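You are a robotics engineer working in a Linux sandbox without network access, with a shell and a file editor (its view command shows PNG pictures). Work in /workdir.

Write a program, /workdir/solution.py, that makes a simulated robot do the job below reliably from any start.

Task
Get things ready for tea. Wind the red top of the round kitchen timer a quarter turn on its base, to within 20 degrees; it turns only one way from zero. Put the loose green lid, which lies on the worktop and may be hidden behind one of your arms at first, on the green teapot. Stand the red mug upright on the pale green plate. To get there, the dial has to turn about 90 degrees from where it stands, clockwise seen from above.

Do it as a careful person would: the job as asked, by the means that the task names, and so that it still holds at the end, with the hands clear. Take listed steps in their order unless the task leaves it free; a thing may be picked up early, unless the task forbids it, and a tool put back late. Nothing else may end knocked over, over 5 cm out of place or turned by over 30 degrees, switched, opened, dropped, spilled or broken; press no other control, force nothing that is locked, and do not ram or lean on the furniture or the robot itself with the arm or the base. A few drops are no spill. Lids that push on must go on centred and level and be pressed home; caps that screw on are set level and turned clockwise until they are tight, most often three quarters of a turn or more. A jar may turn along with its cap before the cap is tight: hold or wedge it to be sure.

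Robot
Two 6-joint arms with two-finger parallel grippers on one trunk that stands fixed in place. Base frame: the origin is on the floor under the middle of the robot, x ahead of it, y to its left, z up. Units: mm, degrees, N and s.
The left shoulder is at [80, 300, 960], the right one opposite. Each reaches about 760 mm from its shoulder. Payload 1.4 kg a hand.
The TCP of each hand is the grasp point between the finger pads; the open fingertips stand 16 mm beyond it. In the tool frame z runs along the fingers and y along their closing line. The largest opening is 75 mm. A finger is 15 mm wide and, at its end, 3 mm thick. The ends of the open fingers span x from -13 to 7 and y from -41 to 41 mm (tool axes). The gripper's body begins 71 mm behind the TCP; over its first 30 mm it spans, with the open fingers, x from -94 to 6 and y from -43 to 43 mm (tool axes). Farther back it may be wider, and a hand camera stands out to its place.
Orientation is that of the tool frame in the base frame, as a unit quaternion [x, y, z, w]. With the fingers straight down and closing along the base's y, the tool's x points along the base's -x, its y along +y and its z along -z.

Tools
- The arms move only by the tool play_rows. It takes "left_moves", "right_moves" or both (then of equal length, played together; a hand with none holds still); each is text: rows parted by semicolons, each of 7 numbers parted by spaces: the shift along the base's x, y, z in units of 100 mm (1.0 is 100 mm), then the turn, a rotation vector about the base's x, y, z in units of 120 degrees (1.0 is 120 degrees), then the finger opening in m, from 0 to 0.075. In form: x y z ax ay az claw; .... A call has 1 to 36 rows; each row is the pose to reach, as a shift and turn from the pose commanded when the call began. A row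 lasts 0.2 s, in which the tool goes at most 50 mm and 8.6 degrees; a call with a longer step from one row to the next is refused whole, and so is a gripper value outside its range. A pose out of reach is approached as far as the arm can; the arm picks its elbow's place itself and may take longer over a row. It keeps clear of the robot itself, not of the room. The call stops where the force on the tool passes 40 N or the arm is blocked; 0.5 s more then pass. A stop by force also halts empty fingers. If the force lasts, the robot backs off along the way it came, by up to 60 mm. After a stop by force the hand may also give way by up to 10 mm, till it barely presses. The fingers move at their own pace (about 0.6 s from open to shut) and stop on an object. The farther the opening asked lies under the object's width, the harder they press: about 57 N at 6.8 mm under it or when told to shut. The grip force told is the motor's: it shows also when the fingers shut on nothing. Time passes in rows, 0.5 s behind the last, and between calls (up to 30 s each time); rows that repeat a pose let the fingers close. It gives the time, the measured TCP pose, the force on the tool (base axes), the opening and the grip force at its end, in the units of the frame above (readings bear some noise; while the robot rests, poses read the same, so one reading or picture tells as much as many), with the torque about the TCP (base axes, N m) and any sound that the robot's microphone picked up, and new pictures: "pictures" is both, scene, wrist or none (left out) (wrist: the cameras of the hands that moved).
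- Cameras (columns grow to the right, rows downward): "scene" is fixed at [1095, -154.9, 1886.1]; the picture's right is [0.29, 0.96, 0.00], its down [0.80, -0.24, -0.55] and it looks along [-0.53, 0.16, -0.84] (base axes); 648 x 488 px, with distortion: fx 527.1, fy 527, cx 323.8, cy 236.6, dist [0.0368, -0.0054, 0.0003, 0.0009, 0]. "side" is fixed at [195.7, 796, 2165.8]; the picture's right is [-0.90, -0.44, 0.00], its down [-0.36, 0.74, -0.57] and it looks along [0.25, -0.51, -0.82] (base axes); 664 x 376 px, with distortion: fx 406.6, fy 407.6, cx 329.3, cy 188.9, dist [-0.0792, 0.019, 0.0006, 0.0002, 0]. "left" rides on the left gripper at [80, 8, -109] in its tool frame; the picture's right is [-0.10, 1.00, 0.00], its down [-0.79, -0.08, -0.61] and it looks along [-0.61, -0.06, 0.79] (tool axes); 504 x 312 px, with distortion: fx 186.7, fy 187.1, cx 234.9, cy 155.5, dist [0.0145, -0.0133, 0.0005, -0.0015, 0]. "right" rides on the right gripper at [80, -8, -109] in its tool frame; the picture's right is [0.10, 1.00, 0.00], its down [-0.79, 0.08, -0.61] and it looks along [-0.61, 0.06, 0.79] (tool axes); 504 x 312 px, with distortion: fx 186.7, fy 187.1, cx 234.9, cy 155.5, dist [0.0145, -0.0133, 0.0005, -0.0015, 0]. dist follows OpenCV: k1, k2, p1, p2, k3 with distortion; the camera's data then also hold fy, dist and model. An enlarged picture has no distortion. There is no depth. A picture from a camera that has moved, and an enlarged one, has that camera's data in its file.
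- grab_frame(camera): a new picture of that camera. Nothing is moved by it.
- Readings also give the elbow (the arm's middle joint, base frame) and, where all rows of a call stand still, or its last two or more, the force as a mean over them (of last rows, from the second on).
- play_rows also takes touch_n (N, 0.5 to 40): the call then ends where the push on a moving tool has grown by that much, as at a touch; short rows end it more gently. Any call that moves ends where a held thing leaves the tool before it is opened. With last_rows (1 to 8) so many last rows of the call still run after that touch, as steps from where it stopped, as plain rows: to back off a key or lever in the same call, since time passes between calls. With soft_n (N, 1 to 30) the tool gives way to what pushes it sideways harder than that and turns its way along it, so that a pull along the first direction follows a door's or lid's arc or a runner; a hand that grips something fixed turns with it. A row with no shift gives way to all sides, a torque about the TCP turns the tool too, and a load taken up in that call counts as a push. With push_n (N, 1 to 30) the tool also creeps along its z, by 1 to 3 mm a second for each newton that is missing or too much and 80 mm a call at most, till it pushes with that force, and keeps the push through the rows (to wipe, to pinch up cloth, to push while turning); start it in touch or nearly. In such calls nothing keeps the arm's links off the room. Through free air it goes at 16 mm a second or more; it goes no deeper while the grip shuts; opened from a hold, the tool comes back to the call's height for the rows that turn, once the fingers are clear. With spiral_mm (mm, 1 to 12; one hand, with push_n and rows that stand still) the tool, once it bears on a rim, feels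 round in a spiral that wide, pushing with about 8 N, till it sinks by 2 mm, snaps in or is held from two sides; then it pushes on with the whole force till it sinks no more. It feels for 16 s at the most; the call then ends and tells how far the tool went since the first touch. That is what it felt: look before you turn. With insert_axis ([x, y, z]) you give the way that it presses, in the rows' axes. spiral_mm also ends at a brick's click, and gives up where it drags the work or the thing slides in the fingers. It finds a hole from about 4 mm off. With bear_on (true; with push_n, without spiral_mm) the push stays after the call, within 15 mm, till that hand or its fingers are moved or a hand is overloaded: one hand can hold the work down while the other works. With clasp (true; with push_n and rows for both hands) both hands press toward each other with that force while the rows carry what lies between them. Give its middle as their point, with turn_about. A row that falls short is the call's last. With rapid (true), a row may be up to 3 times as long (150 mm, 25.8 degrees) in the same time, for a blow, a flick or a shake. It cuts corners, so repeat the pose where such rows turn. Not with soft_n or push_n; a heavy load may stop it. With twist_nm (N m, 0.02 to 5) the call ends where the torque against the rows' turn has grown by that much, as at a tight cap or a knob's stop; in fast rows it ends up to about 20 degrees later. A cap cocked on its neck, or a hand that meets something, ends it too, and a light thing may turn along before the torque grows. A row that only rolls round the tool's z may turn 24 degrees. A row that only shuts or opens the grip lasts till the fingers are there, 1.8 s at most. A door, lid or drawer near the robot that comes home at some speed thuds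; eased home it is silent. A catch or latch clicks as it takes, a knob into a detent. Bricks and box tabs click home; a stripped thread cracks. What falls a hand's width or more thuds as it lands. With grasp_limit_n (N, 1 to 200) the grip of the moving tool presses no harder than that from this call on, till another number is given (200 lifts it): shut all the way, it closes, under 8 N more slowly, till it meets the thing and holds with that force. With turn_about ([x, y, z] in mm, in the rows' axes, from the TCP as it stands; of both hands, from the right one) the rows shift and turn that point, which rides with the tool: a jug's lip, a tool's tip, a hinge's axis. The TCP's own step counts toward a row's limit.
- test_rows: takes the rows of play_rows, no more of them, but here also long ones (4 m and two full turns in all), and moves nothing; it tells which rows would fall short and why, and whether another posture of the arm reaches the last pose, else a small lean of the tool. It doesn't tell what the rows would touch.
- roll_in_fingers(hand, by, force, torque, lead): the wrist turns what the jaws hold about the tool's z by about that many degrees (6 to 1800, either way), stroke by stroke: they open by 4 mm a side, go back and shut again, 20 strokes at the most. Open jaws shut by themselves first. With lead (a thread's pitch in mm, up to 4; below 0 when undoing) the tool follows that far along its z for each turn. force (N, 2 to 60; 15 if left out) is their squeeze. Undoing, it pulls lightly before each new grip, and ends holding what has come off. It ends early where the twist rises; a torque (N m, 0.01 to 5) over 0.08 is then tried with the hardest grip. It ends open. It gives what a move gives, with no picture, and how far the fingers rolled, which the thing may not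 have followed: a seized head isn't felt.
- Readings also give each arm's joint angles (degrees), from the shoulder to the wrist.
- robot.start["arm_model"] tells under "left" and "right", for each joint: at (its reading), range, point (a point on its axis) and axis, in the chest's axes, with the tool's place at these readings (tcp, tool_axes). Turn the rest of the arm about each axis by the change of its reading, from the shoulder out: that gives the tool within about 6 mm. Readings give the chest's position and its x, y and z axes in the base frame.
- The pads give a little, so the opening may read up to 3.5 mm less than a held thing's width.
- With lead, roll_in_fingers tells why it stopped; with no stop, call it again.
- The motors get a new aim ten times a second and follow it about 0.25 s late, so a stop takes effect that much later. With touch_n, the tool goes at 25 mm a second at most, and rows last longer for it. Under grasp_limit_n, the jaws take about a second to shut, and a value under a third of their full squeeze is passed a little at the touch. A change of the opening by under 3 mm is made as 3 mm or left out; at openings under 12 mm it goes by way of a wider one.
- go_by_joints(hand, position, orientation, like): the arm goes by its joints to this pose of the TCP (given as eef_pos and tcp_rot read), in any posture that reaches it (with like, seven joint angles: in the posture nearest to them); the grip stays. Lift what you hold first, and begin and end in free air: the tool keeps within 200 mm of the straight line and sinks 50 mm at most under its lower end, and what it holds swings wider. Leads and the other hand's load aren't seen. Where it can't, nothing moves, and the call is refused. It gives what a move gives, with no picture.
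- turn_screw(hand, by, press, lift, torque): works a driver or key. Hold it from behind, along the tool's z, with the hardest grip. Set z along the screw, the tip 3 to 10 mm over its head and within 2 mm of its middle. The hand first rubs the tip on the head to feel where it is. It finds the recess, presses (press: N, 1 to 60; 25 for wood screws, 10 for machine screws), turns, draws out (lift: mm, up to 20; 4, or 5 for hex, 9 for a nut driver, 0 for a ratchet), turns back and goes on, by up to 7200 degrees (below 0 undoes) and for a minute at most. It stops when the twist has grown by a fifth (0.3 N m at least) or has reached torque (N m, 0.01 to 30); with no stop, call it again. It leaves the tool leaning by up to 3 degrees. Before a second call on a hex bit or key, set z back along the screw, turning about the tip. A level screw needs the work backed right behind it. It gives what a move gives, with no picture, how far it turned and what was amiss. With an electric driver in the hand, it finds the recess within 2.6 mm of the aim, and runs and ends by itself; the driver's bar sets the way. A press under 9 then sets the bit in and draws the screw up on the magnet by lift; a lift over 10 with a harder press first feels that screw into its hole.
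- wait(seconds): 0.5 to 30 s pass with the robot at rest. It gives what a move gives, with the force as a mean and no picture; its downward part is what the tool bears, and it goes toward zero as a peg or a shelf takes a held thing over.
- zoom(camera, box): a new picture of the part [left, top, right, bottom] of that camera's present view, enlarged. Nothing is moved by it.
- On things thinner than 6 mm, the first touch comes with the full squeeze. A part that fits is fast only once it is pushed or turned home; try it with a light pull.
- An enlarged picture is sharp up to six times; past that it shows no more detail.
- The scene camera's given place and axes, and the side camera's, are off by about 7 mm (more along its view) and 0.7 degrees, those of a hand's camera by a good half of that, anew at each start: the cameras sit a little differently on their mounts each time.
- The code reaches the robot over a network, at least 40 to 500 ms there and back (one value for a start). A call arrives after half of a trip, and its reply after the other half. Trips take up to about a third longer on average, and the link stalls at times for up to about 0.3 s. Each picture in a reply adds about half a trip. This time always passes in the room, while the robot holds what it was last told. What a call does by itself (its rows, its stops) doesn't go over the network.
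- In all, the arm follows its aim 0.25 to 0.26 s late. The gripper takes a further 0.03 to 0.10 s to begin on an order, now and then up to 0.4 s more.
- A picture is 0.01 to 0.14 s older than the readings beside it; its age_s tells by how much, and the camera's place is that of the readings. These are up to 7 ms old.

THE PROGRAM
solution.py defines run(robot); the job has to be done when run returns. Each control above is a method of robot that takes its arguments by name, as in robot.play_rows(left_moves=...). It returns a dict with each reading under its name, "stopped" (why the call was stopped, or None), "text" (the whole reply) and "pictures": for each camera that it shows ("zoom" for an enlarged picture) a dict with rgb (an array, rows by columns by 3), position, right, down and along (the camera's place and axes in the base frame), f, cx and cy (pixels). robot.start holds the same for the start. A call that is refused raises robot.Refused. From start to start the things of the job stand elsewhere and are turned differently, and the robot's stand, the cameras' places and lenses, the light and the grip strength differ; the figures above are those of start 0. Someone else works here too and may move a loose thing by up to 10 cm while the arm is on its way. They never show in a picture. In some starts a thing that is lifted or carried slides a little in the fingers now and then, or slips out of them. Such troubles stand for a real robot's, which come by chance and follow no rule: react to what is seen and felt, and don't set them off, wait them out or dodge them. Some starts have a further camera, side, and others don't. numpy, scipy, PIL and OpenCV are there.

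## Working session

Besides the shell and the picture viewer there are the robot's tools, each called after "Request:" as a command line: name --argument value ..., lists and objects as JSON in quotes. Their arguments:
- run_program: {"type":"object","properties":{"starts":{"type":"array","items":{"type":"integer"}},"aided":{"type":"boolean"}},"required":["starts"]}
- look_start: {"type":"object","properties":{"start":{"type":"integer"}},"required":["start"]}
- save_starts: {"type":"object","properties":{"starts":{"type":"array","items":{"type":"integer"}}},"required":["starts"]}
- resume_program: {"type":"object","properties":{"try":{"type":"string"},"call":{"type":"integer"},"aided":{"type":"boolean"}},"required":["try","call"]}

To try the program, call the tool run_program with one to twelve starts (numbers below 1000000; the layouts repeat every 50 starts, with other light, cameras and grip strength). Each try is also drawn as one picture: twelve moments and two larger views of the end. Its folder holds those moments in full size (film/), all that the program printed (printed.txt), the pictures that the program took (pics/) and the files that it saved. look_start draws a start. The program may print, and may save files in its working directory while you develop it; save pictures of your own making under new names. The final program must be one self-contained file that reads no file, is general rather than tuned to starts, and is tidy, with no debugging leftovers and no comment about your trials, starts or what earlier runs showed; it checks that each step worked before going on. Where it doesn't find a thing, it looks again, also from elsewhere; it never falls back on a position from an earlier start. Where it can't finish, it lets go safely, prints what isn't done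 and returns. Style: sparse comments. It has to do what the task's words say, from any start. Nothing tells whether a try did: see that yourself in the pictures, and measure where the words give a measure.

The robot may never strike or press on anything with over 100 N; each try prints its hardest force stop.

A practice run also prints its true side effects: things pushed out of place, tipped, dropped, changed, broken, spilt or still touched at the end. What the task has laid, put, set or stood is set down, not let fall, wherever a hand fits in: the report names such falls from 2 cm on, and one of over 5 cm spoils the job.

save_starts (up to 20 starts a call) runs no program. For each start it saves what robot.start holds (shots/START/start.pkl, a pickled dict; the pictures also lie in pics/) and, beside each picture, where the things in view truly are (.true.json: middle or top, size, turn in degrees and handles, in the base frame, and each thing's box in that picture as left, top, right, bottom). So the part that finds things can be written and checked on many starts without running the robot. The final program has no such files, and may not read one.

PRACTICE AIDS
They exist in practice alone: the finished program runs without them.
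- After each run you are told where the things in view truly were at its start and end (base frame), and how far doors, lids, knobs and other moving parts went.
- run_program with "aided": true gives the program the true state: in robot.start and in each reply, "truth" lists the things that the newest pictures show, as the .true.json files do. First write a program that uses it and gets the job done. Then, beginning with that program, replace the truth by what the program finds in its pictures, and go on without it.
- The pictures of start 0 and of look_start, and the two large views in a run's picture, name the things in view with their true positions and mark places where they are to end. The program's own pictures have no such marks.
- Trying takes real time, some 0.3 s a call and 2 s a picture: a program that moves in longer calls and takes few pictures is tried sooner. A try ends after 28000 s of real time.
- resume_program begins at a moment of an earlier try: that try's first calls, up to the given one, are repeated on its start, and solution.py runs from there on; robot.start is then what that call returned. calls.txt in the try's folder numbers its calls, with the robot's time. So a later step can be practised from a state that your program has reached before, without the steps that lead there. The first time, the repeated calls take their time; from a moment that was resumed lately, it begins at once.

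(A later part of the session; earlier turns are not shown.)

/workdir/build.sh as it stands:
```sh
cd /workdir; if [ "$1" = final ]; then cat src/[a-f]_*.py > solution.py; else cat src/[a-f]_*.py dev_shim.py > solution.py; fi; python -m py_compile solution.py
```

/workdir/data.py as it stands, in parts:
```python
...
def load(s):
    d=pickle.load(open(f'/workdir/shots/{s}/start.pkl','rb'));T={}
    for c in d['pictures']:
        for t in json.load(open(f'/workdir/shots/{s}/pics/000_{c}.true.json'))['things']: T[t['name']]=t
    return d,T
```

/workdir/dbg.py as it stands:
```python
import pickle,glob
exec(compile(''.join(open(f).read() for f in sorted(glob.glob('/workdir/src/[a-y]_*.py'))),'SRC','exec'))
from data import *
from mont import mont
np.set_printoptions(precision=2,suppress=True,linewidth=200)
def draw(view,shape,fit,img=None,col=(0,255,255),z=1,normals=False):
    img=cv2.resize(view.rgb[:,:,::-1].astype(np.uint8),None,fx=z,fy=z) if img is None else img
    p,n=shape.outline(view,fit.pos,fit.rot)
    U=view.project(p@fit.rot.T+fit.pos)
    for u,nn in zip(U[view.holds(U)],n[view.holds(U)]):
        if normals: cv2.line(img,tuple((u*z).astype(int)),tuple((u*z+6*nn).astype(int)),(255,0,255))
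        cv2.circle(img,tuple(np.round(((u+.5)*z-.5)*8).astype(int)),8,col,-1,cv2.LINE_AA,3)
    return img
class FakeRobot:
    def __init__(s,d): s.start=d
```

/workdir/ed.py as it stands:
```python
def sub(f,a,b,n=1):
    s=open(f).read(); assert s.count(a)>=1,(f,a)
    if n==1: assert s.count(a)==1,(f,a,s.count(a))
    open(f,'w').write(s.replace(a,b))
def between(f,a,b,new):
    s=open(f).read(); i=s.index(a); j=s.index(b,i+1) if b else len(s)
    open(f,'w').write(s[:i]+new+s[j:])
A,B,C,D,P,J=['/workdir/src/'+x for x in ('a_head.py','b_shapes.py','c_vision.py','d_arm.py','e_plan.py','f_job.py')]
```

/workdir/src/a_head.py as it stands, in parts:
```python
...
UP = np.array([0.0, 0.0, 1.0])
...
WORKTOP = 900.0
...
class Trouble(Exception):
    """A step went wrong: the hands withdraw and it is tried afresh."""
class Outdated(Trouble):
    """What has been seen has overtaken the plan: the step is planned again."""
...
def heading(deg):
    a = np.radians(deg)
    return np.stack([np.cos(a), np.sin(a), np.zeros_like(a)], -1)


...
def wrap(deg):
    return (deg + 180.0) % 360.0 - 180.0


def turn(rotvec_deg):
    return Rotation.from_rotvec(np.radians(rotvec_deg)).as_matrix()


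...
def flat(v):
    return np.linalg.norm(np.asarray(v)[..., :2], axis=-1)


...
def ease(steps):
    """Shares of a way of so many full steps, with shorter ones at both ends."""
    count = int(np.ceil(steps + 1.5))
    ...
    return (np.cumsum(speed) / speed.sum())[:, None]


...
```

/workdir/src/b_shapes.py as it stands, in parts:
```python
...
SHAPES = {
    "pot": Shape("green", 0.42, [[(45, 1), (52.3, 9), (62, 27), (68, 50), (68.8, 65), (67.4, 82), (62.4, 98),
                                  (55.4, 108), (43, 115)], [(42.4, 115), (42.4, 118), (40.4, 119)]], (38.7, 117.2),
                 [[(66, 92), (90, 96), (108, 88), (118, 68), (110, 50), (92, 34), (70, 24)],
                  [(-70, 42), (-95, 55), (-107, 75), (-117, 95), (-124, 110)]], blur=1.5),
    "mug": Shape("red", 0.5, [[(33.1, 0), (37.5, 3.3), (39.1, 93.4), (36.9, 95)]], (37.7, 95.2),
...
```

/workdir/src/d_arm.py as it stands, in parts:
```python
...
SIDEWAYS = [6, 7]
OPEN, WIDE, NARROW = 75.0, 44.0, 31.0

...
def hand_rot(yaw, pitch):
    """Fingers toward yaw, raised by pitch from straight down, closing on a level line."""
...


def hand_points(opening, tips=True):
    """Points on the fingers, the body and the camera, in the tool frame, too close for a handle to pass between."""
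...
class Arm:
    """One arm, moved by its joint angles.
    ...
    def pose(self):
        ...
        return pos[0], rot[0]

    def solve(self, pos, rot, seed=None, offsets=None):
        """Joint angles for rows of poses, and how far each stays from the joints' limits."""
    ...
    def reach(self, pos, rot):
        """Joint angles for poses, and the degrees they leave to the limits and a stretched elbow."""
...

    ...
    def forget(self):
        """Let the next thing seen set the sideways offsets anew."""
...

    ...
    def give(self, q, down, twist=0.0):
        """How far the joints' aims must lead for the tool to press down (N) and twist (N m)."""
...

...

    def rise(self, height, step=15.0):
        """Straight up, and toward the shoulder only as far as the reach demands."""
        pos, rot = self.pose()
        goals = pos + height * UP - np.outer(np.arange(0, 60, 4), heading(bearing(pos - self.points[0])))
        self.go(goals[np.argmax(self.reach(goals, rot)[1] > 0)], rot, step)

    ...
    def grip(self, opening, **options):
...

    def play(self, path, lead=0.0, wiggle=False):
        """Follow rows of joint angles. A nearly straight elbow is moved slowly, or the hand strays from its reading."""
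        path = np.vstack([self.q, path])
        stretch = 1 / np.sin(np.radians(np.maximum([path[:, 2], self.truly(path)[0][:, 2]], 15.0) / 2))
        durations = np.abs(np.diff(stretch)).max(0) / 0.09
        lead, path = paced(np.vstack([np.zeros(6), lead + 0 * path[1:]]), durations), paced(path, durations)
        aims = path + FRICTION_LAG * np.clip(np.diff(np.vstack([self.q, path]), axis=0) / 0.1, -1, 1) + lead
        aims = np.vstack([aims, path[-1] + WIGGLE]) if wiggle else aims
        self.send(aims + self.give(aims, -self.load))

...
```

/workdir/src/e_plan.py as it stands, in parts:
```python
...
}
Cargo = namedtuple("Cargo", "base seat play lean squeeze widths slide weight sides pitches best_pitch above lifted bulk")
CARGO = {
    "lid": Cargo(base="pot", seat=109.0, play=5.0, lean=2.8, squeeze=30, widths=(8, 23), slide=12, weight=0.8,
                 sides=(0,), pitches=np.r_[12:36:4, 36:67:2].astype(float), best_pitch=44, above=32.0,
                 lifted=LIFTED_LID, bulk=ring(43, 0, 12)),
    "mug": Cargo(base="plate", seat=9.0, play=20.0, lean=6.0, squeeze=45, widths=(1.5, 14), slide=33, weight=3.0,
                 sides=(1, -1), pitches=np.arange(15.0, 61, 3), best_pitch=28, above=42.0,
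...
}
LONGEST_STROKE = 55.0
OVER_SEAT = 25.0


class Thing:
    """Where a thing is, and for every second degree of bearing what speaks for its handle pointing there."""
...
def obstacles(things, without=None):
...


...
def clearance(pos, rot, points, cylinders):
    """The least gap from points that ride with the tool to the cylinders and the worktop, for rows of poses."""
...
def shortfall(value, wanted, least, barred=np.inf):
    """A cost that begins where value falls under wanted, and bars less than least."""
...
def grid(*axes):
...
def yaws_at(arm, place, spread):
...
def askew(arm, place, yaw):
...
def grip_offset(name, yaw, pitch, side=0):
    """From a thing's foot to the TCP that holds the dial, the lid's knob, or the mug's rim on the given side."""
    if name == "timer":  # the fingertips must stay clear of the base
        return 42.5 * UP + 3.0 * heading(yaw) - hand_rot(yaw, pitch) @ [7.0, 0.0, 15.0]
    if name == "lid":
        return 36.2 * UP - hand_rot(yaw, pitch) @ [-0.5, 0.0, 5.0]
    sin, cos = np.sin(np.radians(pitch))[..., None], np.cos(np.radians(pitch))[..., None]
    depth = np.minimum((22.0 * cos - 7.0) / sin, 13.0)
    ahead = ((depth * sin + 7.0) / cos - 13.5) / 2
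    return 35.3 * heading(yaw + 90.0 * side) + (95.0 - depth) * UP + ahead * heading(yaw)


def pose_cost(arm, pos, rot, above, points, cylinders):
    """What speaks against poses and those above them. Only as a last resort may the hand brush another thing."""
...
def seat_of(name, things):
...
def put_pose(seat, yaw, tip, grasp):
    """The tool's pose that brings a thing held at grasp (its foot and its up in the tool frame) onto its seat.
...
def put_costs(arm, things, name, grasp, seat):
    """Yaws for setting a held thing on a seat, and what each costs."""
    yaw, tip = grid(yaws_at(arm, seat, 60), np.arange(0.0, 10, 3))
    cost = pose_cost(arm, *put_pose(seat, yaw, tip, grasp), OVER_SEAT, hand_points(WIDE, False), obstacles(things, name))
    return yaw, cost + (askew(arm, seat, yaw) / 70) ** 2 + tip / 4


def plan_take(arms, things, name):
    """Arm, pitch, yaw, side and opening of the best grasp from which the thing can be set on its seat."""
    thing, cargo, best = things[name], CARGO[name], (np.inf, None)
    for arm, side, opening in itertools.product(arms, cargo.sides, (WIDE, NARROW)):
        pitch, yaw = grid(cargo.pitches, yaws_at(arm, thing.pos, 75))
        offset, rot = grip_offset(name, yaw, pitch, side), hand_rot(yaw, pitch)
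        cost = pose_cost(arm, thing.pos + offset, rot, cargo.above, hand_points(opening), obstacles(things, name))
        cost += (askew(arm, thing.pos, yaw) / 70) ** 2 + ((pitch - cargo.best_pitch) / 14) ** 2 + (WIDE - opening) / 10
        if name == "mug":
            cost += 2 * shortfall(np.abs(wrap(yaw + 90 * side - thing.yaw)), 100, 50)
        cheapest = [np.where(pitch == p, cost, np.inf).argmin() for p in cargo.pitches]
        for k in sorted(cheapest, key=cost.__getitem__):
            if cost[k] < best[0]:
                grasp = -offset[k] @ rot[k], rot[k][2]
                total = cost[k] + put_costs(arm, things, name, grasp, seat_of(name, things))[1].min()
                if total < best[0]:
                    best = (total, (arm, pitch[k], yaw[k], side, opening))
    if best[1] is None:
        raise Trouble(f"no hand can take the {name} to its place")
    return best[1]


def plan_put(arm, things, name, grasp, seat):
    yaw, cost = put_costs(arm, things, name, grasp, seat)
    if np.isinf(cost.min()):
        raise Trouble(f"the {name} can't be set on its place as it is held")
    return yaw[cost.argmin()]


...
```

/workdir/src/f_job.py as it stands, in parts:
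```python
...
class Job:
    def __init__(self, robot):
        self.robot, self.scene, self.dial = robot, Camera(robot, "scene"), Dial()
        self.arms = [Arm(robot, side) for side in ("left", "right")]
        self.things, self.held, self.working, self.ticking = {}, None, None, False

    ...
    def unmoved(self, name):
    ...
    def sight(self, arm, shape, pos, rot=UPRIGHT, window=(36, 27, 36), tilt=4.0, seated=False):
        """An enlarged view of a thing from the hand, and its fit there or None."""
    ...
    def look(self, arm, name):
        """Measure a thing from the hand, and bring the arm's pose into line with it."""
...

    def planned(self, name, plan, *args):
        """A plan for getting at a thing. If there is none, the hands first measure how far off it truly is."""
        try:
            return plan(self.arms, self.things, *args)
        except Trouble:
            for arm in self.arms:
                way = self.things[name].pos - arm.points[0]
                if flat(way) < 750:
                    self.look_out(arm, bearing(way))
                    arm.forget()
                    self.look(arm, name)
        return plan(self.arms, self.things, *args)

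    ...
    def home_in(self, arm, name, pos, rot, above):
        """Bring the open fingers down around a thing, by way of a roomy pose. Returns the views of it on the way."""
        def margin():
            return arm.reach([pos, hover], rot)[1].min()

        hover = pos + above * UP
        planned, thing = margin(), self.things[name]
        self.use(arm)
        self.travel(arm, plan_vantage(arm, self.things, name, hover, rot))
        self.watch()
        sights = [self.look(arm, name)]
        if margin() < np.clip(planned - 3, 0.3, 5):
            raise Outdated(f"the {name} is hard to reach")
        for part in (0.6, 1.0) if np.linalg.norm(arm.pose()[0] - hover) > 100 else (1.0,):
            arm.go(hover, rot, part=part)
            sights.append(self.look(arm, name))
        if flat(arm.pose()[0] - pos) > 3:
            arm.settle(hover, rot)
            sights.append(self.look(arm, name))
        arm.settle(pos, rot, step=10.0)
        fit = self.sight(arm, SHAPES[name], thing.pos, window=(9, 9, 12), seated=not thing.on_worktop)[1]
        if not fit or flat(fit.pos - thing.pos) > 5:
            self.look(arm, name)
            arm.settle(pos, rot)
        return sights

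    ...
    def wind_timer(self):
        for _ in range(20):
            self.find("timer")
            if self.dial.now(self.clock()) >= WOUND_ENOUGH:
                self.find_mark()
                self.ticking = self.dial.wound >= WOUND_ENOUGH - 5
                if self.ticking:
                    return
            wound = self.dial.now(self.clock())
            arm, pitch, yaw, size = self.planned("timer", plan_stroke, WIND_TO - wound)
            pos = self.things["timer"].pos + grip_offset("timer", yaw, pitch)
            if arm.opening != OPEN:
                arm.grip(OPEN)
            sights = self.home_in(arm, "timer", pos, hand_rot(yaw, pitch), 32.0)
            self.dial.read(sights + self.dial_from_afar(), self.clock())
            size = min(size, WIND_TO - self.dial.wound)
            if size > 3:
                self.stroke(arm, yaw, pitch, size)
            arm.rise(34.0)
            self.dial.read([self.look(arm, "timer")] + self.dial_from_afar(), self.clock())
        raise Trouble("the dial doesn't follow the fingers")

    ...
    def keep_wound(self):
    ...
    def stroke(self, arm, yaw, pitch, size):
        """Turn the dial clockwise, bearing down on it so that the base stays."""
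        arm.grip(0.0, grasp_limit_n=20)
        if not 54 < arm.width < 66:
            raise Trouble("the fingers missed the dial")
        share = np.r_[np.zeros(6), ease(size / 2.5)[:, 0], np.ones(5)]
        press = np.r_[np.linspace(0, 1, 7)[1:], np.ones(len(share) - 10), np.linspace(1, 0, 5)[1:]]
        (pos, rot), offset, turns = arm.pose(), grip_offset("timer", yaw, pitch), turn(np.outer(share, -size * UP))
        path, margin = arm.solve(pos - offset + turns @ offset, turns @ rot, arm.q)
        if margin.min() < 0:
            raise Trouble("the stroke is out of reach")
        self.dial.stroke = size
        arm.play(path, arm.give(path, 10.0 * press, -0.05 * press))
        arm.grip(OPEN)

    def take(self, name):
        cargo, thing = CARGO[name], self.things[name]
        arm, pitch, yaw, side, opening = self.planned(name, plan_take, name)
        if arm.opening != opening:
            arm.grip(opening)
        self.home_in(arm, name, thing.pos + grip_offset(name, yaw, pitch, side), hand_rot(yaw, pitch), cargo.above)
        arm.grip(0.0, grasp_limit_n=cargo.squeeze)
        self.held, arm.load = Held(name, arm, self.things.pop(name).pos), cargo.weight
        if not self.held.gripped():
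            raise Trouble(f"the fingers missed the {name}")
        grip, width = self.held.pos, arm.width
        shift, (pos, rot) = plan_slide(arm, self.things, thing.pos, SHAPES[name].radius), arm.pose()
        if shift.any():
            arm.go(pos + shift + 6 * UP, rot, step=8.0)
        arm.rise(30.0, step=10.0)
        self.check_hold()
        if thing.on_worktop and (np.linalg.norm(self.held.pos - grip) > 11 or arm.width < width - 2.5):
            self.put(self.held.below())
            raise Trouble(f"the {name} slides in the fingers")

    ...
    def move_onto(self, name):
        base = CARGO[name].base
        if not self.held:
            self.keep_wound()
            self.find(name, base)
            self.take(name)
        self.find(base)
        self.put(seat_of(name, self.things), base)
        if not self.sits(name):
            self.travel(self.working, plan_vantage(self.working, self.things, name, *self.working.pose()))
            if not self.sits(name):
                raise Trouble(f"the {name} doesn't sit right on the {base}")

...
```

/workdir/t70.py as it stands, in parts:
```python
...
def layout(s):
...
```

```bash
cd /workdir && ls runs/043_start170 runs/043_start170/film; grep -vE 'play|learn' runs/043_start170/trace.txt | cut -c1-170 | sed -n '25,100p'; cat t70.py
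```

```text
runs/043_start170:
calls.txt
film
film.png
moves.pkl
pics
printed.txt
sights.pkl
solution.py
trace.txt

runs/043_start170/film:
00_0s.png
01_20s.png
02_56s.png
03_82s.png
04_102s.png
05_131s.png
06_156s.png
07_190s.png
08_222s.png
09_262s.png
10_317s.png
11_325s.png
 19  19.6 confirm scene lid [ 740. -295.  900.] None | true [nan nan nan] yaw None tilt None
 20  19.6   see lid far off [14.3 -4.  -3.1] tilt [0. 0.] sup 0.20 score 0.59 
 20  19.6 confirm scene lid [ 795. -285.  900.] None | true [nan nan nan] yaw None tilt None
 21  19.6   see lid far off [-3.1 -2.6  1.5] tilt [-0. -0.] sup 0.14 score 0.22 
 21  19.6 confirm scene lid [ 695. -315.  900.] None | true [nan nan nan] yaw None tilt None
 22  19.6   see timer wrist off [-14.    4.5  -3.3] tilt [0.4 0. ] sup 0.81 score 1.00 
 24  24.2   see timer wrist off [ 0.2 -0.1 -0. ] tilt [ 0.4 -0. ] sup 0.81 score 1.00 
 26  28.0   see timer wrist off [2.  6.3 0.7] tilt [0.4 0. ] sup 0.81 score 0.98 
 28  31.8   see timer wrist off [-0.3 -1.   0.2] tilt [ 0.2 -0.2] sup 0.77 score 0.99 
 30  36.2   see timer wrist off [ 0.8 -1.3 -0.2] tilt [-0.1  0.1] sup 0.93 score 0.96 
 31  36.2   see timer far off [-0.3  1.  -0.4] tilt [ 0. -0.] sup 0.25 score 0.00 
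 31  36.2 DIAL 0 zero 163 unchecked 0 marks [1.  0.9 0.9] | true None base None
 32  39.1   grip 0.0 -> 61.0 19.0
 34  47.8   grip 75.0 -> 75.0 0.0
 36  49.6   see timer wrist off [-1.9 -0.9  1.3] tilt [-0.9  0.1] sup 0.79 score 1.00 
 37  49.6   see timer far off [-8.9 12.1 11. ] tilt [-0. -0.] sup 0.60 score 0.72 
 37  49.6 DIAL 50 zero 112 unchecked 0 marks [0.8 0.9] | true None base None
 37  49.6 plan_stroke ['left', 55.0, -5.4, 53.0]
 40  55.6   see lid far off [ 0.  -0.3  0.3] tilt [-0. -0.] sup 0.14 score 0.35 
 40  55.6 confirm scene lid [ 585. -170.  900.] None | true [nan nan nan] yaw None tilt None
 41  55.6   see lid far off [-2.  -1.8  0.8] tilt [-0.  0.] sup 0.08 score 0.26 
 41  55.6 confirm scene lid [ 585. -215.  900.] None | true [nan nan nan] yaw None tilt None
 42  55.6   see lid far off [14.9 -0.2  0.5] tilt [ 0. -0.] sup 0.10 score 0.27 
 42  55.6 confirm scene lid [645. 345. 900.] None | true [nan nan nan] yaw None tilt None
 43  55.6   see timer wrist off [ 0.7 -0.7 -1.3] tilt [ 0.1 -0.3] sup 0.88 score 1.00 
 45  60.8   see timer wrist off [1.7 2.4 0.4] tilt [ 0.2 -0.3] sup 0.84 score 0.99 
 48  67.8   see timer wrist off [ 0.3 -0.   0.3] tilt [ 0.1 -0.2] sup 0.83 score 1.00 
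 52  78.8   see timer wrist off [ 0.9 -1.5  0. ] tilt [-0.   0.1] sup 0.79 score 0.96 
 53  78.8   see timer far off [-0.4  0.7 -1. ] tilt [-0. -0.] sup 0.19 score 0.00 
 53  78.8 DIAL 48 zero 115 unchecked 0 marks [0.9 1.  0.9] | true None base None
 54  81.7   grip 0.0 -> 61.0 19.4
 56  91.2   grip 75.0 -> 75.0 0.1
 58  93.6   see timer wrist off [-3.  -1.6 -0.1] tilt [-0.7  0.4] sup 0.81 score 1.00 
 59  93.6   see timer far off [-9.7 13.4 11.6] tilt [-0. -0.] sup 0.57 score 0.51 
 59  93.6 DIAL 97 zero 63 unchecked 0 marks [0.8 0.9] | true None base None
 62 101.3   see lid far off [-3.2 -1.5  1.1] tilt [ 0. -0.] sup 0.36 score 0.55 
 62 101.3 confirm scene lid [ 650. -380.  900.] None | true [nan nan nan] yaw None tilt None
 63 101.3   see lid far off [-26.1   0.2  -0.6] tilt [0. 0.] sup 0.20 score 0.08 
 63 101.3 confirm scene lid [ 615. -175.  900.] None | true [nan nan nan] yaw None tilt None
 64 101.3   see lid far off [-24.7  -6.2   6.7] tilt [-0.  0.] sup 0.45 score 0.16 
 64 101.3 confirm scene lid [ 695. -325.  900.] None | true [nan nan nan] yaw None tilt None
 67 107.0   see lid far off [-3.2 -1.5  1.1] tilt [ 0. -0.] sup 0.35 score 0.55 
 67 107.0 confirm scene lid [ 650. -380.  900.] None | true [nan nan nan] yaw None tilt None
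 68 107.0   see lid far off [-26.1   0.2  -0.6] tilt [0. 0.] sup 0.20 score 0.08 
 68 107.0 confirm scene lid [ 615. -175.  900.] None | true [nan nan nan] yaw None tilt None
 69 107.0   see lid far off [-24.7  -6.    6.8] tilt [-0.  0.] sup 0.42 score 0.16 
 69 107.0 confirm scene lid [ 695. -325.  900.] None | true [nan nan nan] yaw None tilt None
 71 107.0   see lid wrist off [ 2.6 -0.9  6.2] tilt [0.6 0.1] sup 0.40 score 0.51 
 71 107.0 confirm right lid [ 725. -255.  900.] None | true [nan nan nan] yaw None tilt None
 72 107.0   see lid wrist off [ 26.7  -4.4 -32.1] tilt [0.9 4.8] sup 0.99 score 0.96 
 72 107.0 confirm right lid [ 590. -375.  900.] (array([nan, nan, nan]), np.float64(0.0), np.float64(0.0)) | true [nan nan nan] yaw None tilt None
 72 107.0 plan_take ['right', 44.0, 1.7, 0.0, 44.0]
 73 113.8   grip 44.0 -> 44.0 0.0
 76 116.5   see lid wrist off [-11.1  18.3 -24.8] tilt [2.3 4.3] sup 0.93 score 0.98 
 78 119.0   see lid wrist off [-0.2 -0.1  0.1] tilt [2.3 4. ] sup 0.91 score 0.98 
 80 121.5   see lid wrist off [-23.4  39.8  21.1] tilt [-2.   1.6] sup 0.16 score 0.22 
 81 121.5   see lid wrist off [-4.9 77.1  1.1] tilt [-1.7  1.2] sup 0.95 score 0.89 WIDE
 83 124.2   see lid wrist off [0.4 0.8 0.9] tilt [-0.6  0.3] sup 0.92 score 0.93 
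 84 124.2   see lid far off [-13.7 -22.2   2.7] tilt [0. 0.] sup 0.14 score 0.23 
 84 124.2 confirm scene lid [ 641.7 -385.1  900. ] None | true [nan nan nan] yaw None tilt None
 84 124.2 RECOVER Outdated the lid keeps moving
 84 124.2 plan_take ['right', 58.0, 54.3, 0.0, 31.0]
 85 127.2   grip 31.0 -> 31.0 0.2
 88 130.9   see lid wrist off [ 0.4 -0.5  0.9] tilt [-0.2  0.2] sup 0.86 score 0.92 
 90 135.6   see lid wrist off [ 1.8 -0.9  3.3] tilt [-0.3  1.4] sup 0.68 score 0.76 
 92 141.9   see lid wrist off [10.9 -1.9  5. ] tilt [ 3.8 -2.5] sup 0.68 score 0.72 
 94 143.9   see lid wrist off [0.8 0.9 0.4] tilt [0.4 0.6] sup 0.68 score 0.73 
 95 143.9   see lid far off [  2.  -18.    7.6] tilt [ 0. -0.] sup 0.11 score 0.17 
 95 143.9 confirm scene lid [ 637.2 -306.9  900. ] None | true [nan nan nan] yaw None tilt None
 95 143.9 RECOVER Outdated the lid keeps moving
 96 147.8 plan_take ['right', 58.0, 49.2, 0.0, 31.0]
 99 155.4   see lid wrist off [-16.4   2.5  -1.4] tilt [ 0.6 -0.4] sup 0.84 score 0.93 
101 158.1   see lid wrist off [-0.1 -0.2 -0.1] tilt [ 0.5 -0.4] sup 0.86 score 0.94 
102 158.1   see lid far off [-0.1 -1.   1.2] tilt [0. 0.] sup 0.06 score 0.03 
102 158.1 confirm scene lid [ 649.2 -308.2  900. ] None | true [nan nan nan] yaw None tilt None
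102 158.1 RECOVER Outdated the lid keeps moving
from dbg import *
import sys,time
from multiprocessing import Pool
def dense(opening, step=5.0):
    def line(pts):
        pts=np.array(pts,float);L=np.r_[0,np.cumsum(np.linalg.norm(np.diff(pts,axis=0),axis=1))]
        return lambda t:np.stack([np.interp(t*L[-1],L,c) for c in pts.T],1)
    t=np.linspace(0,1,22)
    front=line([(7,3,16),(7,6,4),(6,9,-8),(6,13,-20),(6,18,-32),(5,27,-57)])(t);back=line([(-13,3,16),(-24,5,4),(-58,8,-32),(-90,10,-68)])(t)
    P=[front+s*(back-front) for s in np.linspace(0,1,10)]+[front*[1,s,1] for s in (0,.33,.66)]
    P=np.vstack(P)+[0,opening/2,0]
    B=[(x,y,z) for x in np.linspace(8,-94,12) for y in (0,11,22,33,43) for z in (-72,-86,-101) if z==-72 or y==43 or x==8]
    C=[(x,y,z) for x in (66,81,96) for y in (0,11,22) for z in (-94,-111,-128)]+[(x,y,-105-(x-30)/4) for x in (20,30,40,50,60) for y in (0,15)]+[(-8,20,-140),(-44,38,-140)]
    P=np.vstack([P,B,C]);return np.vstack([P,P*[1,-1,1]])
FOOT={"timer":[(0,31)],"lid":[(0,43)],"pot":[(0,69),(80,8),(100,8),(118,8),(-80,18),(-100,14),(-120,10)],"mug":[(0,39),(50,7),(68,7)],"plate":[(0,100)]}
def overlap(name,things,gap=4):
    a=things[name]
    for n,b in things.items():
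        if n==name: continue
        fa,fb=FOOT[name],FOOT[n]
        if {n,name}=={'lid','pot'}:
            f=[(0,57),(76,9),(95,-10),(-75,0)]
            fa,fb=(fa,f) if n=='pot' else (f,fb)
        for o1,r1 in fa:
            for o2,r2 in fb:
                if flat(a.pos+o1*heading(a.yaw)-b.pos-o2*heading(b.yaw))<r1+r2+gap: return True
    return False
def layout(s):
    d,T=load(s);things={}
    for n,(c,yaw) in places(T).items():
        things[n]=Thing(np.r_[c[:2],WORKTOP]);things[n].handle[int(round(yaw/2))%180]=1
    return d,things
def cases(s,N,seed=0):
    d,things=layout(s);rng=np.random.default_rng(s+1000*seed);out=[]
    if len(things)<5: return d,[]
    while len(out)<N:
        name=rng.choice(['lid','lid','mug','mug','pot']);th={k:Thing(v.pos.copy()) for k,v in things.items()}
        for k in th: th[k].handle=things[k].handle
        th[name].pos=th[name].pos+rng.uniform(50,100)*heading(rng.uniform(0,360))
        if overlap(name,th) or not 470<th[name].pos[0]<720: continue
        out.append((name,th))
    return d,out
def one(s):
    d,C=cases(s,12);R=[]
    if not C: return R
    arms=[Arm(FakeRobot(d),x) for x in ('left','right')]
    for i,(moved,th) in enumerate(C):
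        for name in ('lid','mug'):
            if name=='mug' and moved!='mug' or name=='lid' and moved=='mug': continue
            try:
                arm,pitch,yaw,side,*op=plan_take(arms,th,name)
                pos,rot=th[name].pos+grip_offset(name,yaw,pitch,side),hand_rot(yaw,pitch);op=op[0] if op else 44.
                R.append((s,i,moved,name,arm.side,pitch,yaw,op,clearance(pos,rot,hand_points(op),obstacles(th,name))[0],clearance(pos,rot,dense(op),obstacles(th,name))[0]))
            except Trouble as e: R.append((s,i,moved,name,'-',0,0,0,np.nan,np.nan))
    return R
if __name__=='__main__':
    with Pool(2) as p: R=sum(p.map(one,range(40),1),[])
    pickle.dump(R,open('t70.pkl','wb'))
    for key in sorted({r[2:4] for r in R}):
        g=np.array([r[-2:] for r in R if r[2:4]==key]);print(key,len(g),'none',np.isnan(g[:,0]).sum(),'model gap <0,5,12',[(g[:,0]<t).sum() for t in (0,5,12)],'dense gap <-5,0,5,12',[(g[:,1]<t).sum() for t in (-5,0,5,12)])
    for r in R:
        if not r[-1]>5: print(*[round(float(x)) if isinstance(x,float) and x==x else x for x in r])
```

View /workdir/runs/043_start170/film.png

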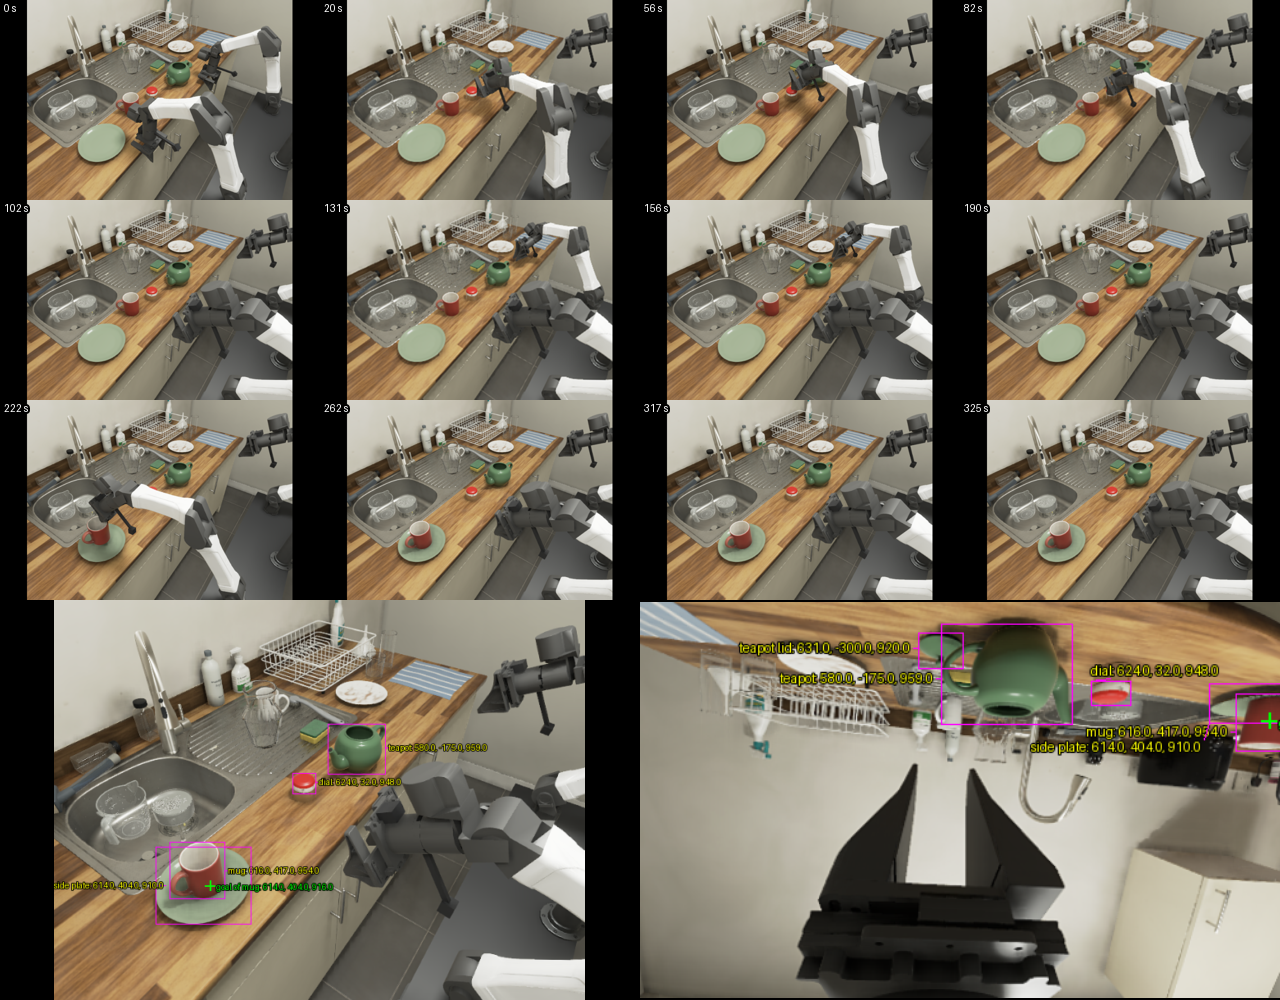

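```bash
cd /workdir && cp -r src old/src9 && cat > e1.py <<'EOF'
from ed import *
sub(D,'OPEN, WIDE, NARROW = 75.0, 44.0, 31.0','OPEN, WIDE = 75.0, 44.0')
sub(D,'''    def rise(self, height, step=15.0):''','''    def bear(self, pos, rot, down, twist=0.0):
        """Follow rows of poses under a push and a twist that are built up before and taken off after."""
        path, margin = self.solve(pos, rot, self.q)
        if margin.min() < 0:
            raise Trouble("the stroke is out of reach")
        press = np.r_[np.linspace(0, 1, 7)[1:], np.ones(len(path) + 1), np.linspace(1, 0, 5)[1:]]
        path = np.vstack([np.tile(self.q, (6, 1)), path, np.tile(path[-1], (5, 1))])
        self.play(path, self.give(path, down * press, twist * press))

    def rise(self, height, step=15.0):''')
sub(P,'''Cargo = namedtuple("Cargo", "base seat play lean squeeze widths slide weight sides pitches best_pitch above lifted bulk")''',
'''Cargo = namedtuple("Cargo", "base seat play lean squeeze widths slide weight "
                            "sides pitches best_pitch above lifted bulk")''')
sub(P,'sides=(0,), pitches','sides=(0, 1, -1), pitches')
sub(P,'''LONGEST_STROKE = 55.0
''','''LONGEST_STROKE = 55.0
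DRAW, MOST_DRAWS = 30.0, 8
''')
sub(P,'''    """From a thing's foot to the TCP that holds the dial, the lid's knob, or the mug's rim on the given side."""
''','''    """From a thing's foot to the TCP that holds the dial, the lid's knob, or the mug's rim on the given side.

    A hand to one side of the lid is open, and has its near fingertip just over the dome.
    """
''')
sub(P,'''    if name == "lid":
        return 36.2''','''    if name == "lid" and side:
        return 25.0 * UP + 57.0 * heading(yaw + 90.0 * side) - hand_rot(yaw, pitch) @ [7.0, 0.0, 15.0]
    if name == "lid":
        return 36.2''')
sub(P,'''    cost = pose_cost(arm, *put_pose(seat, yaw, tip, grasp), OVER_SEAT, hand_points(WIDE, False), obstacles(things, name))
''','''    pos, rot = put_pose(seat, yaw, tip, grasp)
    cost = pose_cost(arm, pos, rot, OVER_SEAT, hand_points(WIDE, False), obstacles(things, name))
''')
between(P,'def plan_take','def plan_put','''def grip_costs(arm, things, name, side):
    """Pitches and yaws for getting at a thing from a side, and what each costs."""
    thing, cargo, cylinders = things[name], CARGO[name], obstacles(things, name)
    pitch, yaw = grid(cargo.pitches, yaws_at(arm, thing.pos, 75))
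    pos, rot = thing.pos + grip_offset(name, yaw, pitch, side), hand_rot(yaw, pitch)
    cost = pose_cost(arm, pos, rot, cargo.above, hand_points(OPEN if name == "lid" and side else WIDE), cylinders)
    if name == "mug":
        cost += 2 * shortfall(np.abs(wrap(yaw + 90 * side - thing.yaw)), 100, 50)
    elif side:
        cost = np.maximum(cost, pose_cost(arm, pos + DRAW * heading(yaw + 90 * side), rot, cargo.above,
                                          hand_points(OPEN), cylinders))
    return pitch, yaw, cost + (askew(arm, thing.pos, yaw) / 70) ** 2 + ((pitch - cargo.best_pitch) / 14) ** 2


def plan_take(arms, things, name, draws):
    """Arm, pitch, yaw and side of the best grasp from which the thing can be set on its seat.

    A lid that is hard to get at is drawn out to that side instead, the less readily the more often it has been.
    """
    best = (np.inf, None)
    for side, arm in itertools.product(CARGO[name].sides, arms):
        drawn = name == "lid" and side
        if drawn and (best[0] < 2.0 or draws >= MOST_DRAWS or not things[name].on_worktop):
            break
        pitch, yaw, cost = grip_costs(arm, things, name, side)
        cost += 1.5 + 0.5 * draws if drawn else 0.0
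        cheapest = [np.where(pitch == p, cost, np.inf).argmin() for p in CARGO[name].pitches]
        for k in sorted(cheapest, key=cost.__getitem__):
            if cost[k] < best[0]:
                rot = hand_rot(yaw[k], pitch[k])
                grasp = -grip_offset(name, yaw[k], pitch[k], 0 if drawn else side) @ rot, rot[2]
                total = cost[k] + put_costs(arm, things, name, grasp, seat_of(name, things))[1].min()
                if total < best[0]:
                    best = (total, (arm, pitch[k], yaw[k], side))
    if best[1] is None:
        raise Trouble(f"no hand can take the {name} to its place")
    return best[1]


''')
between(J,'        share = np.r_[np.zeros(6), ease(size','        arm.grip(OPEN)\n\n    def take','''        (pos, rot), offset = arm.pose(), grip_offset("timer", yaw, pitch)
        turns, self.dial.stroke = turn(-size * ease(size / 2.5) * UP), size
        arm.bear(pos - offset + turns @ offset, turns @ rot, 10.0, -0.05)
''')
between(J,'    def take(self, name):','        arm.grip(0.0, grasp_limit_n=cargo.squeeze)','''    def draw_lid(self, arm, way):
        """Draw the lid some way by one fingertip on its dome, and see how far it has come."""
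        lid, (pos, rot) = self.things["lid"], arm.pose()
        self.draws += 1
        arm.bear(pos - 4 * UP + ease(DRAW / 4) * DRAW * way, rot, 4.0)
        arm.rise(32.0)
        fit = self.sight(arm, SHAPES["lid"], lid.pos + DRAW / 2 * way)[1]
        lid.pos = np.r_[fit.pos[:2], WORKTOP] if fit else lid.pos

    def take(self, name):
        cargo, thing = CARGO[name], self.things[name]
        arm, pitch, yaw, side = self.planned(name, plan_take, name, self.draws)
        drawn = name == "lid" and side
        arm.open_to(OPEN if drawn else WIDE)
        self.home_in(arm, name, thing.pos + grip_offset(name, yaw, pitch, side), hand_rot(yaw, pitch), cargo.above)
        if drawn:
            return self.draw_lid(arm, heading(yaw + 90 * side))
''')
sub(J,'''            if arm.opening != OPEN:
                arm.grip(OPEN)
''','''            arm.open_to(OPEN)
''')
sub(D,'''    def play(self, path''','''    def open_to(self, opening):
        if self.opening != opening:
            self.grip(opening)

    def play(self, path''')
sub(J,'''        if not self.held:
            self.keep_wound()''','''        while not self.held:
            self.keep_wound()''')
sub(J,'self.things, self.held, self.working, self.ticking = {}, None, None, False','self.things, self.held, self.working, self.ticking, self.draws = {}, None, None, False, 0')
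sub(J,'''    def planned(self, name''','''    def check_gap(self, arm):
        """A lid close by the teapot and out of the scene camera's sight takes its place from the teapot's."""
        lid, pot = self.things["lid"], self.things["pot"]
        if lid.on_worktop and flat(lid.pos - pot.pos) < 240 and not self.unmoved("lid"):
            fit = self.sight(arm, SHAPES["pot"], pot.pos, window=(57, 12, 57))[1]
            if fit and flat(fit.pos - pot.pos) > 7:
                lid.pos = lid.pos + (pot.pos - fit.pos) * [1, 1, 0]
                arm.forget()
                raise Outdated("the lid keeps moving")

    def planned(self, name''')
sub(J,'''        sights = [self.look(arm, name)]
''','''        sights = [self.look(arm, name)]
        if name == "lid":
            self.check_gap(arm)
''')
EOF
python e1.py && sh build.sh && cat dbg.py | head -30; cat > t77.py <<'EOF'
from t70 import *
d,_=layout(20);arms=[Arm(FakeRobot(d),x) for x in ('left','right')]
def one(c):
    i,pp,py,lp=c;th={'pot':Thing(pp),'lid':Thing(lp)};th['pot'].handle[int(py/2)]=1;log=[];t=time.time()
    for n in range(10):
        try: arm,pitch,yaw,side=plan_take(arms,th,'lid',n)
        except Trouble: log.append('NONE');break
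        pos,rot=th['lid'].pos+grip_offset('lid',yaw,pitch,side),hand_rot(yaw,pitch)
        log.append('%s p%d y%d s%d g%.0f m%.0f'%(arm.side[0],pitch,yaw,side,clearance(pos,rot,hand_points(75 if side else 44),obstacles(th,'lid'))[0],arm.reach(pos,rot)[1][0]))
        if not side: break
        th['lid'].pos=th['lid'].pos+13*heading(yaw+90*side)
    return i,(lp-pp)[:2].round(),round(lp[0]),py,log,round((time.time()-t)/(n+1),1)
if __name__=='__main__':
    with Pool(2) as p:
        for r in p.map(one,pickle.load(open('t76.pkl','rb')),1): print(*r[:4],' | '.join(r[4]),r[5])
EOF
time python t77.py
```

```text
import pickle,glob
exec(compile(''.join(open(f).read() for f in sorted(glob.glob('/workdir/src/[a-y]_*.py'))),'SRC','exec'))
from data import *
from mont import mont
np.set_printoptions(precision=2,suppress=True,linewidth=200)
def draw(view,shape,fit,img=None,col=(0,255,255),z=1,normals=False):
    img=cv2.resize(view.rgb[:,:,::-1].astype(np.uint8),None,fx=z,fy=z) if img is None else img
    p,n=shape.outline(view,fit.pos,fit.rot)
    U=view.project(p@fit.rot.T+fit.pos)
    for u,nn in zip(U[view.holds(U)],n[view.holds(U)]):
        if normals: cv2.line(img,tuple((u*z).astype(int)),tuple((u*z+6*nn).astype(int)),(255,0,255))
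        cv2.circle(img,tuple(np.round(((u+.5)*z-.5)*8).astype(int)),8,col,-1,cv2.LINE_AA,3)
    return img
class FakeRobot:
    def __init__(s,d): s.start=d
29 [ -51. -109.] 523 82.0 r p46 y43 s1 g22 m29 | r p44 y0 s0 g13 m29 0.5
38 [  82. -117.] 691 140.0 r p46 y-4 s-1 g25 m11 | r p50 y14 s0 g11 m12 0.7
47 [ 67. -88.] 697 154.0 r p52 y11 s-1 g21 m12 | r p54 y35 s0 g16 m9 0.8
64 [  61. -108.] 706 88.0 NONE 1.2
65 [ 69. -96.] 643 108.0 r p58 y39 s-1 g-5 m14 | r p58 y33 s-1 g3 m15 | r p52 y27 s-1 g8 m12 | r p52 y21 s-1 g15 m13 | r p54 y45 s0 g9 m10 1.2
68 [  88. -112.] 697 108.0 r p58 y25 s-1 g4 m11 | r p56 y18 s-1 g9 m11 | r p54 y12 s-1 g14 m11 | r p56 y31 s0 g7 m9 1.3
90 [  38. -124.] 638 82.0 r p52 y33 s-1 g17 m13 | r p52 y26 s-1 g22 m14 | r p52 y50 s0 g17 m9 1.1
93 [  33. -126.] 682 96.0 r p56 y21 s-1 g8 m13 | r p54 y15 s-1 g17 m13 | r p52 y9 s-1 g22 m12 | r p54 y33 s0 g10 m10 1.4
96 [  11. -133.] 640 72.0 r p50 y27 s-1 g24 m14 | r p52 y51 s0 g13 m10 0.7
100 [ 66. -84.] 702 28.0 r p52 y10 s-1 g17 m11 | r p54 y34 s0 g14 m8 0.7
102 [  34. -117.] 617 86.0 r p50 y38 s-1 g9 m13 | r p50 y31 s-1 g18 m14 | r p48 y25 s-1 g22 m14 | r p50 y49 s0 g15 m11 1.0
104 [  30. -126.] 660 76.0 r p54 y28 s-1 g17 m13 | r p52 y22 s-1 g22 m13 | r p52 y40 s0 g14 m10 1.0
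105 [ -12. -134.] 609 252.0 r p50 y14 s-1 g23 m22 | r p50 y3 s-1 g25 m23 | r p50 y36 s0 g16 m19 1.4
108 [ -37. -120.] 602 56.0 r p52 y23 s-1 g21 m21 | r p52 y6 s-1 g22 m24 | r p52 y45 s0 g15 m18 1.3
130 [  43. -128.] 650 110.0 r p50 y17 s-1 g13 m14 | r p46 y6 s-1 g21 m14 | r p44 y-5 s-1 g25 m14 | r p48 y13 s0 g10 m16 1.0
133 [  24. -137.] 672 84.0 r p54 y20 s-1 g17 m13 | r p52 y14 s-1 g22 m13 | r p54 y38 s0 g13 m10 1.1
145 [  60. -100.] 678 78.0 r p54 y21 s-1 g11 m12 | r p52 y15 s-1 g17 m12 | r p52 y9 s-1 g21 m13 | r p56 y38 s0 g12 m10 1.2
159 [ 77. -94.] 712 100.0 NONE 1.2
164 [ -43. -106.] 533 46.0 r p44 y32 s-1 g23 m22 | r p44 y16 s-1 g24 m25 | r p48 y54 s0 g21 m21 0.9
177 [  61. -122.] 670 110.0 r p56 y25 s-1 g12 m13 | r p52 y14 s-1 g18 m13 | r p48 y2 s-1 g21 m12 | r p54 y36 s0 g13 m10 1.0
183 [  42. -100.] 688 90.0 NONE 1.3
184 [  63. -134.] 634 118.0 r p46 y11 s-1 g22 m17 | r p44 y0 s-1 g25 m17 | r p48 y18 s0 g11 m18 1.0
187 [  59. -107.] 650 76.0 r p48 y21 s-1 g20 m13 | r p46 y10 s-1 g22 m14 | r p50 y44 s0 g15 m9 0.9
207 [  61. -125.] 653 286.0 r p52 y26 s-1 g19 m13 | r p48 y15 s-1 g23 m13 | r p52 y44 s0 g11 m10 1.2
213 [ -12. -128.] 610 80.0 r p52 y37 s-1 g11 m15 | r p50 y31 s-1 g20 m15 | r p50 y10 s-1 g25 m20 | r p50 y34 s0 g7 m18 1.3
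223 [  37. -117.] 678 262.0 r p54 y21 s-1 g6 m12 | r p52 y15 s-1 g11 m12 | r p56 y39 s0 g8 m10 1.3
235 [ 59. -93.] 668 72.0 r p52 y21 s-1 g16 m12 | r p50 y15 s-1 g20 m12 | r p52 y38 s0 g12 m9 0.9
239 [  68. -110.] 639 80.0 r p46 y20 s-1 g22 m13 | r p54 y54 s0 g16 m9 1.2
256 [ -54. -121.] 574 46.0 r p52 y6 s-1 g22 m27 | r p52 y39 s0 g13 m24 1.2
264 [  85. -135.] 666 124.0 r p44 y1 s-1 g22 m13 | r p44 y0 s-1 g25 m12 | r p48 y23 s0 g20 m13 0.9
285 [ -20. -105.] 553 104.0 r p44 y-8 s-1 g23 m27 | r p44 y25 s0 g17 m25 0.7
291 [ -27. -124.] 603 56.0 r p48 y19 s-1 g22 m19 | r p50 y53 s0 g13 m14 0.9
299 [  32. -144.] 659 98.0 r p50 y13 s-1 g21 m14 | r p48 y-2 s-1 g25 m16 | r p50 y26 s0 g11 m14 1.0
300 [  44. -111.] 667 266.0 r p56 y28 s-1 g6 m13 | r p54 y22 s-1 g11 m13 | r p52 y15 s-1 g16 m13 | r p54 y39 s0 g14 m10 0.9
304 [ -47. -134.] 568 236.0 r p48 y4 s-1 g25 m26 | r p50 y27 s0 g14 m26 1.0
319 [ -16. -120.] 571 66.0 r p46 y45 s-1 g20 m15 | r p44 y29 s-1 g22 m18 | r p48 y63 s0 g13 m14 2.2
335 [  75. -103.] 671 268.0 r p48 y13 s-1 g8 m12 | r p46 y7 s-1 g14 m12 | r p44 y0 s-1 g19 m11 | r p52 y39 s0 g13 m9 1.0
338 [  70. -122.] 700 294.0 r p54 y14 s-1 g17 m12 | r p52 y3 s-1 g21 m12 | r p56 y32 s0 g9 m11 1.2
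344 [  72. -104.] 698 322.0 r p48 y-2 s-1 g24 m11 | r p54 y31 s0 g12 m11 1.5
345 [  32. -144.] 681 286.0 r p52 y-3 s-1 g22 m16 | r p52 y-5 s-1 g22 m16 | r p52 y8 s0 g19 m15 1.0
351 [  20. -136.] 642 266.0 r p48 y20 s-1 g20 m14 | r p48 y4 s-1 g24 m17 | r p50 y42 s0 g16 m11 0.9
367 [  87. -107.] 687 128.0 r p54 y21 s-1 g12 m12 | r p50 y9 s-1 g19 m11 | r p48 y-1 s-1 g24 m12 | r p50 y27 s0 g11 m9 1.0
372 [ 61. -91.] 690 68.0 r p54 y18 s-1 g17 m12 | r p52 y12 s-1 g21 m11 | r p54 y36 s0 g14 m8 0.9
377 [  82. -105.] 697 80.0 r p52 y11 s-1 g11 m11 | r p50 y5 s-1 g14 m10 | r p56 y34 s0 g12 m9 1.4
380 [  47. -154.] 635 284.0 r p44 y-5 s-1 g25 m17 | r p48 y28 s0 g16 m15 0.9
383 [ -24. -149.] 549 76.0 r p44 y1 s-1 g25 m26 | r p44 y0 s-1 g25 m26 | r p48 y13 s0 g15 m27 1.4
393 [ 67. -89.] 668 274.0 r p42 y3 s-1 g-3 m10 | r p40 y-3 s-1 g-1 m9 | r p56 y25 s-1 g7 m13 | r p54 y19 s-1 g12 m13 | r p56 y43 s0 g11 m9 1.9
396 [  70. -105.] 683 286.0 r p58 y26 s-1 g1 m12 | r p56 y20 s-1 g8 m12 | r p54 y14 s-1 g15 m11 | r p58 y38 s0 g7 m9 1.8
real	1m22.538s
user	2m18.098s
sys	0m3.614s
```

```bash
cd /workdir && cat > t78.py <<'EOF'
from t70 import *
def one(s):
    d,th=layout(s)
    if len(th)<5: return s,None
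    arms=[Arm(FakeRobot(d),x) for x in ('left','right')];t=time.time()
    a,p,y,side=plan_take(arms,th,'lid',0);t=time.time()-t
    return s,int(side),round(float(grip_costs(a,th,'lid',0)[2].min()),1),round(t,1)
if __name__=='__main__':
    with Pool(2) as p: print(p.map(one,range(40),1))
EOF
python t78.py
```

```text
[(0, 0, 0.0, 0.3), (1, 0, 0.0, 0.3), (2, 0, 0.0, 0.4), (3, 0, 0.0, 0.4), (4, 0, 0.0, 0.3), (5, 0, 0.0, 0.3), (6, 0, 0.0, 0.4), (7, 0, 0.0, 0.7), (8, 0, 0.4, 0.3), (9, 0, 0.0, 0.3), (10, 0, 0.0, 0.4), (11, 0, 0.0, 0.3), (12, 0, 0.0, 0.4), (13, 0, 0.0, 0.4), (14, 0, 0.0, 0.3), (15, 0, 0.0, 0.3), (16, 0, 0.0, 0.2), (17, 0, 0.2, 1.7), (18, 0, 0.0, 0.2), (19, 0, 0.0, 0.3), (20, 0, 0.0, 0.3), (21, 0, 0.0, 0.4), (22, 0, 0.0, 0.3), (23, 0, 0.0, 0.4), (24, 0, 0.0, 0.3), (25, 0, 0.0, 0.3), (26, 0, 0.0, 0.3), (27, 0, 0.6, 0.3), (28, 0, 0.0, 0.3), (29, 0, 0.0, 0.3), (30, 0, 0.0, 0.3), (31, 0, 0.4, 0.3), (32, 0, 0.0, 0.2), (33, 0, 0.0, 0.3), (34, 0, 0.0, 0.3), (35, 0, 0.0, 0.4), (36, 0, 0.2, 0.4), (37, 0, 0.0, 0.3), (38, 0, 0.2, 0.3), (39, 0, 0.0, 0.3)]
```

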